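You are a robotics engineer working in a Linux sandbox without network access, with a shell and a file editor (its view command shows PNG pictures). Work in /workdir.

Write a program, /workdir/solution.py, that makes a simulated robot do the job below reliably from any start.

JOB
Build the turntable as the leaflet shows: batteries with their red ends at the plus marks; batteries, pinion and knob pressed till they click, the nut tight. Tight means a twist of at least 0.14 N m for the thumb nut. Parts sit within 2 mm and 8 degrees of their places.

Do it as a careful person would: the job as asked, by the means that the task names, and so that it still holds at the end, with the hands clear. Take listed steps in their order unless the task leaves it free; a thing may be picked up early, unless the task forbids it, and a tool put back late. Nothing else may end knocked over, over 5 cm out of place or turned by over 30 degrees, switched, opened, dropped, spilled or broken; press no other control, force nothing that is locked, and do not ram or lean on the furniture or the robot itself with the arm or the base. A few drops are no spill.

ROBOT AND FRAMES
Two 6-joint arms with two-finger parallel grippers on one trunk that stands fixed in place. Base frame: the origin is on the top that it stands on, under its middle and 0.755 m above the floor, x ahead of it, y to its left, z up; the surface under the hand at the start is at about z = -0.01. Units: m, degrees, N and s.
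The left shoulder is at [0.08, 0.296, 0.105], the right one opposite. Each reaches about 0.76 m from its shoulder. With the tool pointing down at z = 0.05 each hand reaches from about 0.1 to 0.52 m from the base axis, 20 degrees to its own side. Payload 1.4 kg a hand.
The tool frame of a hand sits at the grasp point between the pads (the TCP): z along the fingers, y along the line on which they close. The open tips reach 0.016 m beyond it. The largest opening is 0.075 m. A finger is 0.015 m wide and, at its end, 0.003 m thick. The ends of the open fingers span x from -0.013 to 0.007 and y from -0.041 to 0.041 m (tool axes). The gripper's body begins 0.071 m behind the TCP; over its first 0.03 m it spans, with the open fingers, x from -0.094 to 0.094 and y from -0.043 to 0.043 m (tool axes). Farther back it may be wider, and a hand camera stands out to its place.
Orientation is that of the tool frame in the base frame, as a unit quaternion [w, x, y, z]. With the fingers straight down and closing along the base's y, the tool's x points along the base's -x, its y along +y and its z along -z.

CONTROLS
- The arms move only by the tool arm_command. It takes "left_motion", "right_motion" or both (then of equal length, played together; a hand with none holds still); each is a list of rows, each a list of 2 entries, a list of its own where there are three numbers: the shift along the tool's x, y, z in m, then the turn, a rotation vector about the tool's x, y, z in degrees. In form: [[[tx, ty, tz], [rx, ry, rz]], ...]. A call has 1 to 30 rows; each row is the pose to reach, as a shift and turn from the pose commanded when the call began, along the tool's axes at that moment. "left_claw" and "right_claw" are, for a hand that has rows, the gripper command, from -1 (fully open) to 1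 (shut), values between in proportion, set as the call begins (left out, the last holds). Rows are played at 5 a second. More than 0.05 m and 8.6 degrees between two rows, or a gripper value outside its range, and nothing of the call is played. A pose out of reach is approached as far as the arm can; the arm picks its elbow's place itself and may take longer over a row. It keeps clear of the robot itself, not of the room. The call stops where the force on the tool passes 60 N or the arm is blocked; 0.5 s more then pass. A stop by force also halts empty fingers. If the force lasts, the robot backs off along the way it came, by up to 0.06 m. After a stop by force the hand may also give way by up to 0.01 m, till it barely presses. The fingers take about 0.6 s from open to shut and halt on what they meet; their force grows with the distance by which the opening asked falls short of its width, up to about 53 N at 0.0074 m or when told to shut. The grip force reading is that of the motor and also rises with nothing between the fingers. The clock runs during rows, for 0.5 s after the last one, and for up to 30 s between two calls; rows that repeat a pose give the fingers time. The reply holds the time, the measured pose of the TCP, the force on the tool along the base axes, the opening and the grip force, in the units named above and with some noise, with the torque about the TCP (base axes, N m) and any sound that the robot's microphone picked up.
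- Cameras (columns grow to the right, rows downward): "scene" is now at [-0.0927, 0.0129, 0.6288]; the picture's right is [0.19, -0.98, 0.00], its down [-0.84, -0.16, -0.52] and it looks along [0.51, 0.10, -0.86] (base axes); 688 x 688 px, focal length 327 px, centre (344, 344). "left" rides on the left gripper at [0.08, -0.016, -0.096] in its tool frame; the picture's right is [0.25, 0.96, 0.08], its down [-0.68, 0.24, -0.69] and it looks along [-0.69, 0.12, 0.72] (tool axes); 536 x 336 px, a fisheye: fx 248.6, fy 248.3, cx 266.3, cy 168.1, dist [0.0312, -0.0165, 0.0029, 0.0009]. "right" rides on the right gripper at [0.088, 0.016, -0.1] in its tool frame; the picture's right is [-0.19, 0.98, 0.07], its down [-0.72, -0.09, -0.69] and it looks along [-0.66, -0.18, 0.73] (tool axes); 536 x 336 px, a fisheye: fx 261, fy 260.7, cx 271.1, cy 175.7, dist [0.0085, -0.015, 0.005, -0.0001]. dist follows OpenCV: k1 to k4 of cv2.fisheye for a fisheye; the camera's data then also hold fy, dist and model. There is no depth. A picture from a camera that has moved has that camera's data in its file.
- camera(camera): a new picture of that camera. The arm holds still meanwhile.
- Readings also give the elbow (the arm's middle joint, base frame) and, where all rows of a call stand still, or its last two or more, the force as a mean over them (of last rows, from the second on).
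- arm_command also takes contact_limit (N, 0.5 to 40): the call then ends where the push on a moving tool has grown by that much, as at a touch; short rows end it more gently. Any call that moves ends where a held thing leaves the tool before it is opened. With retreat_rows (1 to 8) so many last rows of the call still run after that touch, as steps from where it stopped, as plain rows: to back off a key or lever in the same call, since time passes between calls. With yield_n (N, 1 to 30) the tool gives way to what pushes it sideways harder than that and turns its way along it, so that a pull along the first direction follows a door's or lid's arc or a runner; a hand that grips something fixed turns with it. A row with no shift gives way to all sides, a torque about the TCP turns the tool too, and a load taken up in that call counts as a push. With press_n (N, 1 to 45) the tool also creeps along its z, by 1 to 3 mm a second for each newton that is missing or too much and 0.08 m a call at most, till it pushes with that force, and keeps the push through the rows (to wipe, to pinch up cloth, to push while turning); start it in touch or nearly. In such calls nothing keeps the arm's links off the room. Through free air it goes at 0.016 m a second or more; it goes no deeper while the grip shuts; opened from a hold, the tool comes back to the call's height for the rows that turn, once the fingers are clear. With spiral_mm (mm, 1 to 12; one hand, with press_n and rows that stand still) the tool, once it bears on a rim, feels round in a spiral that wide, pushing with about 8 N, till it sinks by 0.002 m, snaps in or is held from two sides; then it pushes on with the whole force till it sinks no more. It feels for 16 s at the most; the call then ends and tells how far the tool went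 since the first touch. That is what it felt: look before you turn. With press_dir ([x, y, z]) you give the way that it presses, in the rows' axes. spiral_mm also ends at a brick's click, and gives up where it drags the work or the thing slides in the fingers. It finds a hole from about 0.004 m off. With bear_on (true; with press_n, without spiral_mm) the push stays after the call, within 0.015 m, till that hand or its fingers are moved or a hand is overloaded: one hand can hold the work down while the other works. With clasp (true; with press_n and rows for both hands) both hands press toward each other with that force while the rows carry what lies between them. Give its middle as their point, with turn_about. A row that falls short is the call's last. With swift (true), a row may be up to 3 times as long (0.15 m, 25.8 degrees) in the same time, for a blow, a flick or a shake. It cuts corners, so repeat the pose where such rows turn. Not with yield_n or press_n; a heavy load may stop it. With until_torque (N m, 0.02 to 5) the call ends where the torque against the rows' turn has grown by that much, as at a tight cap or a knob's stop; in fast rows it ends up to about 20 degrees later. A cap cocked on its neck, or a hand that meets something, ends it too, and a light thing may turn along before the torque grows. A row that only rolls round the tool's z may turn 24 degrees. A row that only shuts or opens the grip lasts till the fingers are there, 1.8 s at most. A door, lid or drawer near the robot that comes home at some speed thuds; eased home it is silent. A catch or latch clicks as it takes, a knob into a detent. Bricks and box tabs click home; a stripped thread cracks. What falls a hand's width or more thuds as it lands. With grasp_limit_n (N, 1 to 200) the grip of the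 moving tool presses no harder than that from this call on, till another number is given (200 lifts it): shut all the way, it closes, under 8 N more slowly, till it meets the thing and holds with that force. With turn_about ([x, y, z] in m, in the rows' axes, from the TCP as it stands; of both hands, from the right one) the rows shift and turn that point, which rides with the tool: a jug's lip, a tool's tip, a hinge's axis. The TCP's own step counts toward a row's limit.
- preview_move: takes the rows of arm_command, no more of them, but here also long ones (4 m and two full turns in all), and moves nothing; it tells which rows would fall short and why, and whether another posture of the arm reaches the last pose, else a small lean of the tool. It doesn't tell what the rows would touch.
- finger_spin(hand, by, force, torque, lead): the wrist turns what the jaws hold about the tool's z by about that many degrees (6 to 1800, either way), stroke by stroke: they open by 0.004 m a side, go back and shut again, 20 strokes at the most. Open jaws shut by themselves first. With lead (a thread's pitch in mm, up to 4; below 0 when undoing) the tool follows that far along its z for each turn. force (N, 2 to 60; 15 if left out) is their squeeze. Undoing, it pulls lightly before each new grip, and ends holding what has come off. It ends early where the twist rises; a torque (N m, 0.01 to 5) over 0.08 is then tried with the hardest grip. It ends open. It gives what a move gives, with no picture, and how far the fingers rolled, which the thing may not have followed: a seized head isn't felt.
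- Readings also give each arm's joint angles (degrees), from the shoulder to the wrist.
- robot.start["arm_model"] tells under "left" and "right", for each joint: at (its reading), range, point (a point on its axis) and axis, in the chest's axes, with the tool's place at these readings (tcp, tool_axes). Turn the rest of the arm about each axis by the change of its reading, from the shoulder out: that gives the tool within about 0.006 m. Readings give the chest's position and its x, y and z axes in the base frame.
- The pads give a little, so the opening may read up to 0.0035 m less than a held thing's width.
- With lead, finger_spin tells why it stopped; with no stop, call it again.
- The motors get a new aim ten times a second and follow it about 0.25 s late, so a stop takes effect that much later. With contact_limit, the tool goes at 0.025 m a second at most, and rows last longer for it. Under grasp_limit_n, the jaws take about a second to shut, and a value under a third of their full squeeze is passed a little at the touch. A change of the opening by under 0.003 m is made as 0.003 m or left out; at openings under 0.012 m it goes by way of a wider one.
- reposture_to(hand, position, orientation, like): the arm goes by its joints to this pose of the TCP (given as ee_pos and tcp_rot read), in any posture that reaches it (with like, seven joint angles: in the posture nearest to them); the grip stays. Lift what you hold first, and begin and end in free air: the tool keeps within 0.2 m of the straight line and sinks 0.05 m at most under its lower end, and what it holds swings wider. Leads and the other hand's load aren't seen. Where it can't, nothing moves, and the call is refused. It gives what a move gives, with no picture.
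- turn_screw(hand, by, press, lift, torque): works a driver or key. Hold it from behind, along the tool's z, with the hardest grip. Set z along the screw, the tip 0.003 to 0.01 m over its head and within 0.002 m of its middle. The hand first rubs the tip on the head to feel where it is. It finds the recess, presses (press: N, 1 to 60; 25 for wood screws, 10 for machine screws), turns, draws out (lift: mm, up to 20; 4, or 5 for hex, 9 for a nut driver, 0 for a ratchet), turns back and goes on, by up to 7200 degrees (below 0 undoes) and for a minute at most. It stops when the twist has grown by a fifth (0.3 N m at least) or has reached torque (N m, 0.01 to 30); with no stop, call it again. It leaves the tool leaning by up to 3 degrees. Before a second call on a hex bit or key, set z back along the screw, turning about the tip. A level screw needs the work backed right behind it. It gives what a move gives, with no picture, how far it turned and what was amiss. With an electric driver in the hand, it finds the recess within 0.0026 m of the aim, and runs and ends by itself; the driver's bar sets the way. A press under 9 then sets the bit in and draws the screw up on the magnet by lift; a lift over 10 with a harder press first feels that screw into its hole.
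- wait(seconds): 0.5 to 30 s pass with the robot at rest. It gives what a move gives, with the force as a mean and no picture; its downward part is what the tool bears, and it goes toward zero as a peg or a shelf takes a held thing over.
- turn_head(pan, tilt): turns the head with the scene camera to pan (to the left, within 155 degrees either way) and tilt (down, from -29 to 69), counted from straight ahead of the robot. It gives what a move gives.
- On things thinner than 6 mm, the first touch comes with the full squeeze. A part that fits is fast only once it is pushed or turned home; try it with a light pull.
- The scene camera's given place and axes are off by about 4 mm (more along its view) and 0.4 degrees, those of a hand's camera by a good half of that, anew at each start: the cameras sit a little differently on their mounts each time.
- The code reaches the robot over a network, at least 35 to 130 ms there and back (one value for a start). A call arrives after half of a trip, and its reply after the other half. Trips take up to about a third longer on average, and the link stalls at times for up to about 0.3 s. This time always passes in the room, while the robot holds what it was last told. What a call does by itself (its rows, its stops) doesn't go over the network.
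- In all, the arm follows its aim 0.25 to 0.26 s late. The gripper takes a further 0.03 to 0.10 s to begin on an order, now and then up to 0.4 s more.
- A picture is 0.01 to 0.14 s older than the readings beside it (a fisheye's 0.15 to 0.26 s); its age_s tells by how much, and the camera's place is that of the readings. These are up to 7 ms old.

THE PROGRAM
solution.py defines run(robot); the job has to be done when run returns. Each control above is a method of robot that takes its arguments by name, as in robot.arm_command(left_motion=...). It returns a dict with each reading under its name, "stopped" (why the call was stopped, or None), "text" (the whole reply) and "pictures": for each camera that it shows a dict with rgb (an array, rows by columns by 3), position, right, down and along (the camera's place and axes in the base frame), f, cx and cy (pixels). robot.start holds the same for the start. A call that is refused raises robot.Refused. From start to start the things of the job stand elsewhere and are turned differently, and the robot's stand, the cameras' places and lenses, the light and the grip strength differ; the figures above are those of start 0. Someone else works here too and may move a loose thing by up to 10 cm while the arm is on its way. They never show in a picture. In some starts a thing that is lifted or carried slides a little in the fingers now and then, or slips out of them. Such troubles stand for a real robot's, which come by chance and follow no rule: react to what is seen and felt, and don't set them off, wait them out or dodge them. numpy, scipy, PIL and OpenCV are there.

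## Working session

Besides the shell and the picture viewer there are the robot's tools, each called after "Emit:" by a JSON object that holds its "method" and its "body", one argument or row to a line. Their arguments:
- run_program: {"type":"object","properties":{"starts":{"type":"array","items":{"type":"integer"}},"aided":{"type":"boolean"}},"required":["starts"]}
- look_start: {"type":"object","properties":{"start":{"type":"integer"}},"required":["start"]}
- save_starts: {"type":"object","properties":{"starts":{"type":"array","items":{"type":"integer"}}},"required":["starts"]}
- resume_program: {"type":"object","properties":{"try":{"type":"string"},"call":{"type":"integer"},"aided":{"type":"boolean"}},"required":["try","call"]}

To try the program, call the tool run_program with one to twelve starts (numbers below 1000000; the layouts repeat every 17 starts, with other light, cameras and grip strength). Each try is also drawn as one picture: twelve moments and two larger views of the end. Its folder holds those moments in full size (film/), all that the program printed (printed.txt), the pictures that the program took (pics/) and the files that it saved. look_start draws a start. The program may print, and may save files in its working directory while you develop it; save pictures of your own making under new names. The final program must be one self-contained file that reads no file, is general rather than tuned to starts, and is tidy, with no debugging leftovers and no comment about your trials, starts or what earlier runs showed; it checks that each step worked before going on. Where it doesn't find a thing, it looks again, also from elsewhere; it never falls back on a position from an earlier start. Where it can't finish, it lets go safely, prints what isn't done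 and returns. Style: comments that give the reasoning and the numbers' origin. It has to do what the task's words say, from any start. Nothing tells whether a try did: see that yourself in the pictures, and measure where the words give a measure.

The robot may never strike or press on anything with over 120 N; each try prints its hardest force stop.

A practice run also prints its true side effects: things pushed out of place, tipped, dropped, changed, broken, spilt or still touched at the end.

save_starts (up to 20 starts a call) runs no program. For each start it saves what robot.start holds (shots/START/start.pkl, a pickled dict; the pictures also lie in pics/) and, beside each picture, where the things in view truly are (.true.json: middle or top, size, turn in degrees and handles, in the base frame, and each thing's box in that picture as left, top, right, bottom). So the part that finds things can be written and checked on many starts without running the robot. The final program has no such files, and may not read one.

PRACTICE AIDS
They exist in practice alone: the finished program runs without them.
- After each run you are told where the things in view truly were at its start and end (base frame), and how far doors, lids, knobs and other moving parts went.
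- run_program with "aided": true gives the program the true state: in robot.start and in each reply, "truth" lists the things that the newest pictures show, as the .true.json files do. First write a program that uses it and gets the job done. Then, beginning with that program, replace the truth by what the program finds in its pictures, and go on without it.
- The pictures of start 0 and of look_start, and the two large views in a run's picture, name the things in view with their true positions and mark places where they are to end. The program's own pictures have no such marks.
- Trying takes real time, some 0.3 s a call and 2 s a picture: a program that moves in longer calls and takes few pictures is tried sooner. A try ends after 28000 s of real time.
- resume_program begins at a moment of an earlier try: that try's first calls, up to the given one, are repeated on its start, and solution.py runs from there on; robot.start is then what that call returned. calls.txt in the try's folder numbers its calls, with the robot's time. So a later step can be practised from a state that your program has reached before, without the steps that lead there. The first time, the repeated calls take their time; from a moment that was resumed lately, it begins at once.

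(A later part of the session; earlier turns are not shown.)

View /tmp/m.png

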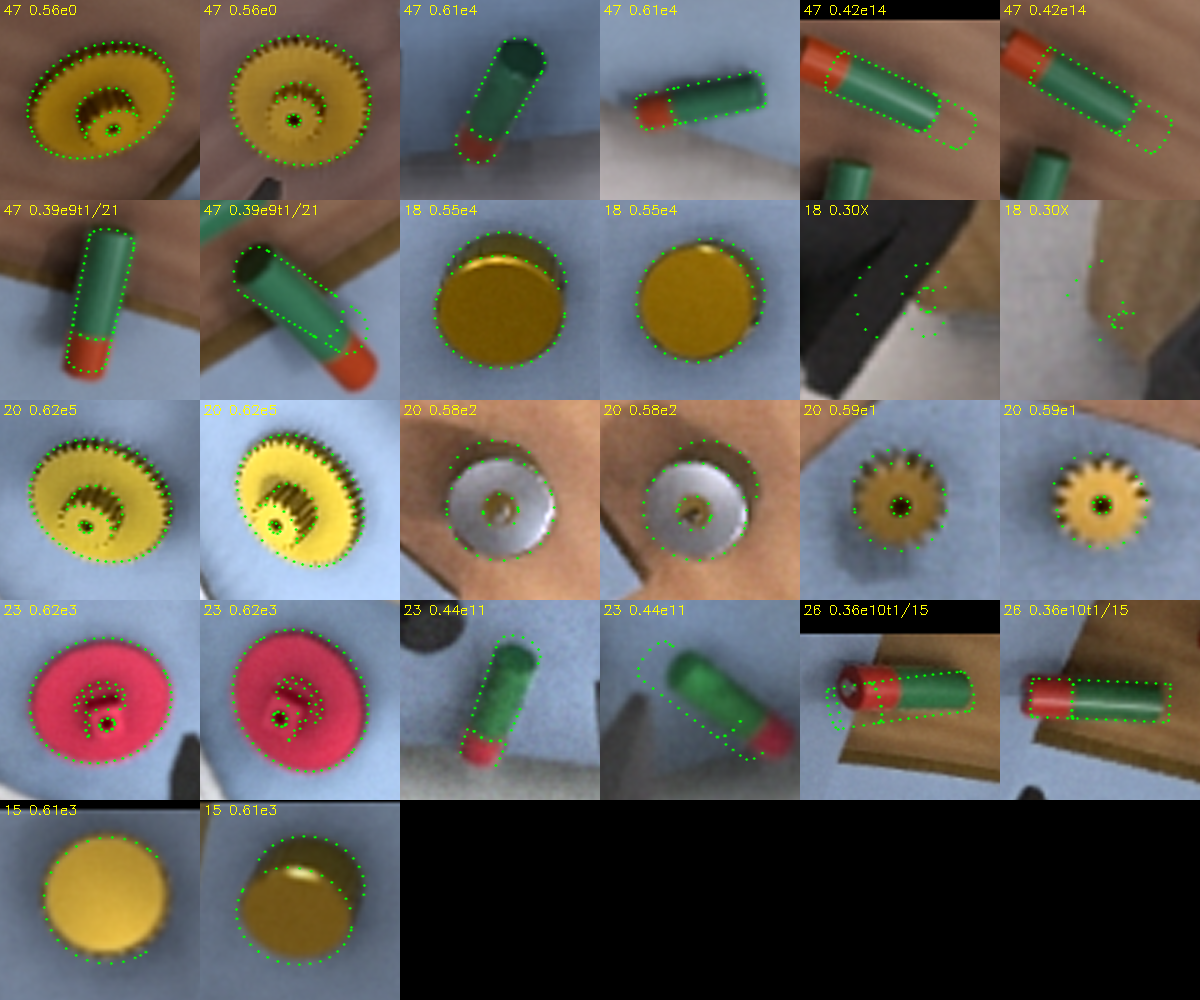

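```bash
cd /workdir && ls -la . src dev && wc -l src/* dev/*.py
```

```text
.:
total 40
drwxr-xr-x  8 agent agent 4096 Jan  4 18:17 .
drwxr-xr-x 22 root  root  4096 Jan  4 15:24 ..
drwxr-xr-x  5 agent agent 4096 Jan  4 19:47 dev
drwxr-xr-x  2 agent agent 4096 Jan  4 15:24 pics
drwxr-xr-x 53 agent agent 4096 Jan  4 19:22 runs
drwxr-xr-x 24 agent agent 4096 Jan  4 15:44 shots
-rw-r--r--  1 agent agent  366 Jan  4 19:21 solution.py
drwxr-xr-x  2 agent agent 4096 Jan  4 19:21 src
drwxr-xr-x  3 agent agent 4096 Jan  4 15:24 start0

dev:
total 708
drwxr-xr-x 5 agent agent   4096 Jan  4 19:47 .
drwxr-xr-x 8 agent agent   4096 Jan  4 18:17 ..
drwxr-xr-x 2 agent agent   4096 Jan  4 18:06 __pycache__
-rw-r--r-- 1 agent agent   1740 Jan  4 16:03 ba.py
-rw-r--r-- 1 agent agent 562798 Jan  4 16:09 calib.pkl
-rw-r--r-- 1 agent agent   1904 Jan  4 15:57 cam0.py
-rw-r--r-- 1 agent agent   3023 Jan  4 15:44 core0.py
-rw-r--r-- 1 agent agent  11779 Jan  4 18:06 exp.py
-rw-r--r-- 1 agent agent   2260 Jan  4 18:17 exp2.py
-rw-r--r-- 1 agent agent   2592 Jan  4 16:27 fitf.py
-rw-r--r-- 1 agent agent   2905 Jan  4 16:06 fith.py
-rw-r--r-- 1 agent agent   2085 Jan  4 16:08 fith2.py
-rw-r--r-- 1 agent agent   4088 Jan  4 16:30 fitp.py
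-rw-r--r-- 1 agent agent   1811 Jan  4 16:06 geo.py
-rw-r--r-- 1 agent agent   3386 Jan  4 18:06 hook.py
-rw-r--r-- 1 agent agent  12417 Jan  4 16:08 housing.pkl
-rw-r--r-- 1 agent agent    939 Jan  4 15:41 k0.py
-rw-r--r-- 1 agent agent   1839 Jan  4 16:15 kin.py
-rwxr-xr-x 1 agent agent    155 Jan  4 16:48 l
-rw-r--r-- 1 agent agent    534 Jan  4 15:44 lay.py
-rwxr-xr-x 1 agent agent    174 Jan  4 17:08 li
-rw-r--r-- 1 agent agent   1726 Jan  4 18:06 lib.py
-rwxr-xr-x 1 agent agent    123 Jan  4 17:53 lp
-rw-r--r-- 1 agent agent    640 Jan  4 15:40 mont.py
-rw-r--r-- 1 agent agent   1323 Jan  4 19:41 off.py
drwxr-xr-x 2 agent agent   4096 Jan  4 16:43 old_src
-rw-r--r-- 1 agent agent   1018 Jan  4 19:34 recal.py
-rw-r--r-- 1 agent agent   1294 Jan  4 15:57 sfm.py
-rw-r--r-- 1 agent agent    689 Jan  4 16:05 slices.py
drwxr-xr-x 2 agent agent   4096 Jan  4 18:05 src_v2
-rw-r--r-- 1 agent agent    656 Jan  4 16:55 stiff.py
-rw-r--r-- 1 agent agent   1181 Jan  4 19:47 tf.py
-rw-r--r-- 1 agent agent    420 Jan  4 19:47 tf.sh
-rw-r--r-- 1 agent agent    792 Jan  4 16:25 v1.py
-rw-r--r-- 1 agent agent   2052 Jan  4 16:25 v2.py

src:
total 92
drwxr-xr-x 2 agent agent  4096 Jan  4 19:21 .
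drwxr-xr-x 8 agent agent  4096 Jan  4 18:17 ..
-rw-r--r-- 1 agent agent   290 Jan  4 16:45 00_head.py
-rw-r--r-- 1 agent agent  2368 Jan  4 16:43 10_geom.py
-rw-r--r-- 1 agent agent  6366 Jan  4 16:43 20_solids.py
-rw-r--r-- 1 agent agent  6154 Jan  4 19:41 25_models.py
-rw-r--r-- 1 agent agent 10467 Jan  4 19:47 30_picture.py
-rw-r--r-- 1 agent agent  5122 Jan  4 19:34 40_linkage.py
-rw-r--r-- 1 agent agent  6603 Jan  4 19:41 50_room.py
-rw-r--r-- 1 agent agent  7234 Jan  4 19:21 60_arm.py
-rw-r--r-- 1 agent agent  8871 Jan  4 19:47 65_search.py
-rw-r--r-- 1 agent agent  4493 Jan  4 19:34 70_calibrate.py
-rw-r--r-- 1 agent agent  3063 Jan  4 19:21 75_survey.py
    15 src/00_head.py
    85 src/10_geom.py
   132 src/20_solids.py
   103 src/25_models.py
   189 src/30_picture.py
    92 src/40_linkage.py
   148 src/50_room.py
   162 src/60_arm.py
   175 src/65_search.py
    84 src/70_calibrate.py
    74 src/75_survey.py
    29 dev/ba.py
    31 dev/cam0.py
    53 dev/core0.py
   186 dev/exp.py
    37 dev/exp2.py
    40 dev/fitf.py
    37 dev/fith.py
    30 dev/fith2.py
    47 dev/fitp.py
    32 dev/geo.py
    43 dev/hook.py
    19 dev/k0.py
    29 dev/kin.py
     8 dev/lay.py
    33 dev/lib.py
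    11 dev/mont.py
    25 dev/off.py
    14 dev/recal.py
    21 dev/sfm.py
    14 dev/slices.py
    13 dev/stiff.py
    16 dev/tf.py
    15 dev/v1.py
    33 dev/v2.py
  2075 total
```

```bash
cd /workdir && cat src/00_head.py src/10_geom.py src/20_solids.py src/25_models.py
```

```text
"""Builds the display turntable."""
import functools
import itertools

import cv2
import numpy as np
from scipy.optimize import least_squares
from scipy.spatial import ConvexHull
from scipy.spatial.transform import Rotation

cv2.setNumThreads(1)

MM = 0.001
UP = np.array([0.0, 0.0, 1.0])


# ----------------------------------------------------------------------------
# Poses are 4 x 4 matrices; lengths are in m and angles in degrees.
# ----------------------------------------------------------------------------

def shift(x=0.0, y=0.0, z=0.0):
    pose = np.eye(4)
    pose[:3, 3] = x, y, z
    return pose


def turn(x=0.0, y=0.0, z=0.0):
    """The turn by the rotation vector (x, y, z)."""
    pose = np.eye(4)
    pose[:3, :3] = cv2.Rodrigues(np.radians([x, y, z], dtype=float))[0]
    return pose


def inverse(pose):
    out = np.eye(4)
    out[:3, :3] = pose[:3, :3].T
    out[:3, 3] = -pose[:3, 3] @ pose[:3, :3]
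    return out


def apply(pose, points):
    return np.asarray(points) @ pose[:3, :3].T + pose[:3, 3]


def placed(pose, position):
    """The same orientation at another position."""
    out = pose.copy()
    out[:3, 3] = position
    return out


def about(point, rotation):
    """The rotation, made about a point instead of the origin."""
    return placed(rotation, point - apply(rotation, point))


def nudged(pose, step):
    """The pose shifted by step[:3] (mm) and turned by step[3:], in its own axes."""
    return pose @ placed(turn(*step[3:]), np.asarray(step[:3]) * MM)


def difference(pose, other):
    """The step for nudged() that leads from pose to other."""
    step = inverse(pose) @ other
    return np.r_[step[:3, 3] / MM, Rotation.from_matrix(step[:3, :3]).as_rotvec(degrees=True)]


def length(vectors):
    return np.linalg.norm(vectors, axis=-1)


def unit(vectors):
    return vectors / np.maximum(length(vectors), 1e-12)[..., None]


def heading(vector):
    return np.degrees(np.arctan2(vector[1], vector[0]))


def angle_between(a, b):
    return np.degrees(np.arctan2(length(np.cross(a, b)), np.dot(a, b)))


def wrapped(angle, period=360.0):
    return (angle + period / 2) % period - period / 2


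def swing(a, b):
    """The shortest turn that takes direction a to direction b."""
    axis = np.cross(a, b)
    if length(axis) < 1e-9:
        axis = np.cross(a, [0.6, 0.8, 0.0])
    return turn(*unit(axis) * angle_between(a, b))



def spread(xy, z, tilt, spin, pose=np.eye(4)):
    """The covariance of a step of this pose, from standard deviations along the outer axes."""
    axes = np.kron(np.eye(2), pose[:3, :3])
    return axes.T @ np.diag(np.square([xy, xy, z, tilt, tilt, spin])) @ axes

# ----------------------------------------------------------------------------
# Solid models: tubes and convex blocks that can be ray-cast and outlined.
# ----------------------------------------------------------------------------

class Tube:
    """An upright cylinder, hollow if it has a bore. Sizes are given in mm."""

    def __init__(self, radius, bottom, top, colour, at=(0, 0), bore=0, lid=None, outlined=True):
        self.radius, self.bore = radius * MM, bore * MM
        self.bottom, self.top = bottom * MM, top * MM
        self.centre = np.array([at[0], at[1], 0]) * MM
        self.outlined = outlined
        # The light comes from above: walls are dimmer than tops, bores dimmer still.
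        colour = np.array(colour, float)
        self.shades = np.array([0.8 * colour, colour if lid is None else lid, 0.55 * colour])

    def cast(self, eye, rays):
        """Distance to the first hit along each ray (inf for none) and the colour there."""
        eye = eye - self.centre
        a = np.maximum(rays[:, 0] ** 2 + rays[:, 1] ** 2, 1e-12)
        b = rays[:, :2] @ eye[:2]
        c = eye[:2] @ eye[:2]
        hits = np.full((3, len(rays)), np.inf)
        for face, radius, root in ((0, self.radius, -1), (2, self.bore, 1)):
            if radius:
                square = b * b - a * (c - radius ** 2)
                t = (root * np.sqrt(np.maximum(square, 0)) - b) / a
                z = eye[2] + t * rays[:, 2]
                good = (square > 0) & (t > 0) & (z > self.bottom) & (z < self.top)
                hits[face, good] = t[good]
        if not self.bottom < eye[2] < self.top:
            t = (np.clip(eye[2], self.bottom, self.top) - eye[2]) / (rays[:, 2] + 1e-12)
            square = c + t * (2 * b + t * a)
            good = (t > 0) & (square < self.radius ** 2) & (square >= self.bore ** 2)
            hits[1, good] = t[good]
        return hits.min(0), self.shades[hits.argmin(0)]

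    def outline(self, eye, spacing):
        """Points and tangents along the rims and the two silhouette lines."""
        points, tangents = [], []
        for radius in filter(None, (self.radius, self.bore)):
            ring = circle(6.3 * radius / spacing)
            for z in (self.bottom, self.top):
                points.append(self.centre + radius * ring + z * UP)
                tangents.append(np.cross(UP, ring))
        toward = (eye - self.centre)[:2]
        if length(toward) > 1.05 * self.radius:
            heights = self.bottom + fractions(self.top - self.bottom, spacing) * (self.top - self.bottom)
            for side in (-1, 1):
                at = np.arctan2(toward[1], toward[0]) + side * np.arccos(self.radius / length(toward))
                foot = self.centre + self.radius * np.array([np.cos(at), np.sin(at), 0])
                points.append(foot + heights[:, None] * UP)
                tangents.append(np.tile(UP, (len(heights), 1)))
        return np.vstack(points), np.vstack(tangents)

    def skin(self, spacing):
        """Points all over the wall and the two ends."""
        rings = [(self.radius, z) for z in steps(self.bottom, self.top, spacing)]
        rings += [(r, z) for r in steps(self.bore, self.radius, spacing)[:-1] for z in (self.bottom, self.top)]
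        return np.vstack([self.centre + r * circle(6.3 * r / spacing) + z * UP for r, z in rings])


class Block:
    """The convex hull of some corners, given in mm."""

    def __init__(self, corners, colour, outlined=True):
        self.corners = np.array(corners, float) * MM
        self.outlined = outlined
        hull = ConvexHull(self.corners)
        self.planes = np.unique(hull.equations.round(7), axis=0)
        self.shades = np.outer(np.where(self.planes[:, 2] > 0.9, 1.0, 0.8), colour)
        # Creases of under 20 degrees make no edge in a picture.
        self.edges = {tuple(sorted(set(hull.simplices[i]) & set(hull.simplices[j])))
                      for i, others in enumerate(hull.neighbors) for j in others
                      if hull.equations[i, :3] @ hull.equations[j, :3] < 0.94}

    def cast(self, eye, rays):
        rate = rays @ self.planes[:, :3].T + 1e-12
        t = -(self.planes[:, :3] @ eye + self.planes[:, 3]) / rate
        entries = np.where(rate < 0, t, -np.inf)
        enter, leave = entries.max(1), np.where(rate > 0, t, np.inf).min(1)
        return np.where((enter < leave) & (enter > 0), enter, np.inf), self.shades[entries.argmax(1)]

    def outline(self, eye, spacing):
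        points, tangents = [], []
        for i, j in sorted(self.edges):
            along = self.corners[j] - self.corners[i]
            points.append(self.corners[i] + fractions(length(along), spacing)[:, None] * along)
            tangents.append(np.tile(unit(along), (len(points[-1]), 1)))
        return np.vstack(points), np.vstack(tangents)

    def distance(self, points):
        """How far points lie outside (below 0 inside); too small rather than too large."""
        return (points @ self.planes[:, :3].T + self.planes[:, 3]).max(-1)

    def skin(self, spacing):
        """Points all over the bounding box."""
        ticks = [steps(low, high, spacing) for low, high in zip(self.corners.min(0), self.corners.max(0))]
        points = np.array(list(itertools.product(*ticks)))
        return points[self.distance(points) > -1e-5]


def circle(count):
    around = np.linspace(0, 2 * np.pi, max(8, int(count)), endpoint=False)
    return np.c_[np.cos(around), np.sin(around), 0 * around]


def steps(low, high, spacing):
    return np.linspace(low, high, int(np.ceil((high - low) / spacing)) + 1)


def fractions(span, spacing):
    count = max(1, int(span / spacing))
    return (np.arange(count) + 0.5) / count


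def box(xs, ys, zs, colour, outlined=True):
    return Block(list(itertools.product(xs, ys, zs)), colour, outlined)


def cast_rays(bodies, eye, rays):
    """Distance and colour (nan for none) of the first hit on a list of (solids, pose)."""
    depth, colours = np.full(len(rays), np.inf), np.full((len(rays), 3), np.nan)
    for solids, pose in bodies:
        local_eye, local_rays = apply(inverse(pose), eye), rays @ pose[:3, :3]
        for solid in solids:
            distance, colour = solid.cast(local_eye, local_rays)
            nearer = distance < depth
            depth[nearer], colours[nearer] = distance[nearer], colour[nearer]
    return depth, colours



# ----------------------------------------------------------------------------
# The kit and the hand. Sizes (mm) and colours are measured from close-up pictures.
# ----------------------------------------------------------------------------

WHITE, STEEL, BLACK = (0.8, 0.8, 0.8), (0.6, 0.6, 0.6), (0.15, 0.15, 0.16)
RED, YELLOW, BLUE = (0.74, 0.22, 0.2), (0.8, 0.62, 0.12), (0.22, 0.38, 0.72)
WOOD, BOARD_BLUE = (0.6, 0.45, 0.28), (0.47, 0.53, 0.62)
GREEN, BRASS, DARK_BRASS = (0.14, 0.42, 0.24), (0.62, 0.45, 0.12), (0.38, 0.26, 0.06)

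# The housing's frame lies on its underside, below the spindle; the knob is at -x, -y.
FLOOR = 7
BAYS = (-26, -52, -78)
SOCKETS = ((66, 62), (66, -62), (-66, -62), (-66, 62))
MOTOR_AT, BLUE_AT, YELLOW_AT, KNOB_AT = (32.42, 50.63), (45.92, 27.25), (36, 0), (-84, -89)


def housing_solids(plus_sides=()):
    """The empty housing. plus_sides tells for each bay on which side in y its plus mark is."""
    solids = [box((-95, 95), (-100, 100), (0, FLOOR), WHITE, outlined=False),
              Tube(14.9, FLOOR, 15.5, BLACK, MOTOR_AT, bore=12.45),
              Tube(4.7, FLOOR, 29.3, BLUE, BLUE_AT), Tube(2, 29.3, 44, STEEL, BLUE_AT, outlined=False),
              Tube(4.7, FLOOR, 36, YELLOW, YELLOW_AT), Tube(2, 36, 51, STEEL, YELLOW_AT, outlined=False),
              Tube(6.65, FLOOR, 45.4, RED), Tube(3, 45.4, 86, STEEL, outlined=False),
              Tube(11.1, FLOOR, 42.7, WHITE, KNOB_AT), Tube(3, 42.7, 52, STEEL, KNOB_AT, outlined=False)]
    solids += [Tube(11, FLOOR, 22.2, WHITE, at, bore=8.65) for at in SOCKETS]
    for side in (-1, 1):
        solids += [box((97.1 * side, 100 * side), (-95, 95), (4, 40.5), WHITE),
                   box((-90, 90), (102.1 * side, 105 * side), (4, 40.5), WHITE)]
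    for x, plus in itertools.zip_longest(BAYS, plus_sides):
        solids.append(box((x - 5, x + 5), (-26, 26), (FLOOR, 9.9), BLACK))
        for side in (-1, 1):
            solids.append(box((x - 8.6, x + 8.6), (26.1 * side, 29.3 * side), (FLOOR, 22.1),
                              RED if side == plus else BLACK))
            solids += [box((x + 7.9 * jaw, x + 10.5 * jaw), (14.3 * side, 19.8 * side), (FLOOR, 17.8), BLACK)
                       for jaw in (-1, 1)]
    return solids


def finger_solids(width):
    """The fingers at this opening (mm) and their rail, in the tool frame."""
    solids = [box((-94, 7), (-48, 48), (-100, -60), BLACK, outlined=False)]
    for side in (-1, 1):
        tip, middle, root, back = (
            [(x, side * (width / 2 + y), z) for x in (x_min, 7.3) for y in (inner, outer)]
            for z, x_min, inner, outer in ((14.5, -5.1, -0.2, 2.5), (-12.1, -28.2, 0.6, 7.25),
                                           (-48, -60.5, 3, 22.1), (-60, -94, 0, 25)))
        solids += [Block(tip + middle, BLACK), Block(middle + root, BLACK),
                   Block(root + back, BLACK, outlined=False)]
    return solids


class Kind:
    """A kind of part. Its frame lies in its underside, with z along its axis.

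    It is gripped where it is this wide, with the fingertips at most `depth` below its top.
    """

    def __init__(self, name, solids, width=0, top=0, depth=0, square=False):
        self.name, self.solids, self.square = name, solids, square
        self.width, self.top, self.depth = width, top, depth
        self.skin = np.vstack([solid.skin(4 * MM) for solid in solids])
        self.radius, self.height = length(self.skin[:, :2]).max(), self.skin[:, 2].max()
        self.middle = UP * self.height / 2
        self.reach = length(self.skin - self.middle).max()
        self.rolls = self.height > 1.2 * self.radius  # it can lie on its side


HOUSING = Kind("housing", housing_solids(), square=True)
BATTERY = Kind("battery", [Tube(6.9, 0, 34.2, GREEN), Tube(6.9, 34.2, 48.8, RED)], 14, 50, 25)
MOTOR = Kind("motor", [Tube(12, 0, 20.7, (0.45, 0.35, 0.25), lid=(0.7, 0.7, 0.75)), Tube(3.9, 20.7, 22.3, BRASS),
                       Tube(1, 22.3, 32, STEEL, outlined=False)], 24, 20.7, 9.5)
PINION = Kind("pinion", [Tube(7.5, 0, 11.6, DARK_BRASS, bore=1.5, lid=BRASS)], 13, 12, 9)
BLUE_GEAR = Kind("blue gear", [Tube(20.4, 0, 4, BLUE), Tube(8, 4, 14, BLUE, bore=2)], 16, 14, 8)
YELLOW_GEAR = Kind("yellow gear", [Tube(21.8, 0, 4, YELLOW), Tube(8, 4, 14, YELLOW, bore=2)], 16, 14, 8)
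RED_GEAR = Kind("red gear", [Tube(28.9, 0, 3.5, RED), Tube(11, 3.5, 8, RED), box((-7, 7), (-7, 7), (8, 17.5), RED),
                             Tube(3, 17.5, 17.55, (0.15, 0.03, 0.03))], 14, 17.5, 7.5, square=True)
POST = Kind("ball post", [Tube(7.85, 0, 39.7, BLACK), Tube(4.25, 39.7, 44, STEEL)], 16, 39.7, 16)
PLATTER = Kind("platter", [Tube(97.6, 0, 4.8, BLACK), Tube(16.1, 4.8, 22, BLACK, lid=STEEL),
                           box((-7.25, 7.25), (-7.25, 7.25), (22, 22.05), (0.25, 0.25, 0.25))],
               32, 22, 14, square=True)
KNOB = Kind("speed knob", [Tube(10.35, 2, 15.1, BLACK)], 20, 16, 11)
NUT = Kind("thumb nut", [Tube(14.4, 1.8, 15, DARK_BRASS, lid=BRASS)], 28, 15, 10)

# The kit lies on a blue board with a notch, low wooden holders and the leaflet's stand. The
# board's frame lies in the middle of its top. The room's walls begin just beyond its edges.
BOARD = Kind("board", [*(Tube(15, 0, 9, WOOD, (-136.3, y), bore=9) for y in (203, 270, 337, 404)),
                       *(box((x - 2.5, x + 2.5), (-316.5, -292.5), (0, 5), WOOD)
                         for x in (113.4, 94.4, 52.4, 33.4, -9.6, -28.6))])
BOARD_THICKNESS, BACK_WALL, SIDE_WALLS = 9, 177, 595
LEAFLET_FOOT = (-19, 153)
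LEAFLET = np.array([(LEAFLET_FOOT[0] + 0.57 * z, LEAFLET_FOOT[1] + y, z)
                    for y in range(0, 431, 10) for z in range(0, 271, 10)]) * MM
# The robot's feet, in the base frame.
FEET = Kind("feet", [Tube(55, -10, 40, BLACK),
                     *(box((17, 104), (190 * side, 405 * side), (-10, 0), BLACK) for side in (-1, 1)),
                     *(box((24, 96), (198 * side, 398 * side), (0, 20), BLACK) for side in (-1, 1)),
                     *(Tube(35, 20, 60, BLACK, (60, 299 * side)) for side in (-1, 1))])


def board_covers(x, y):
    return (abs(x) < 175) & (abs(y) < 579) & ~((x < 74) & (-264 < y) & (y < -73))
```

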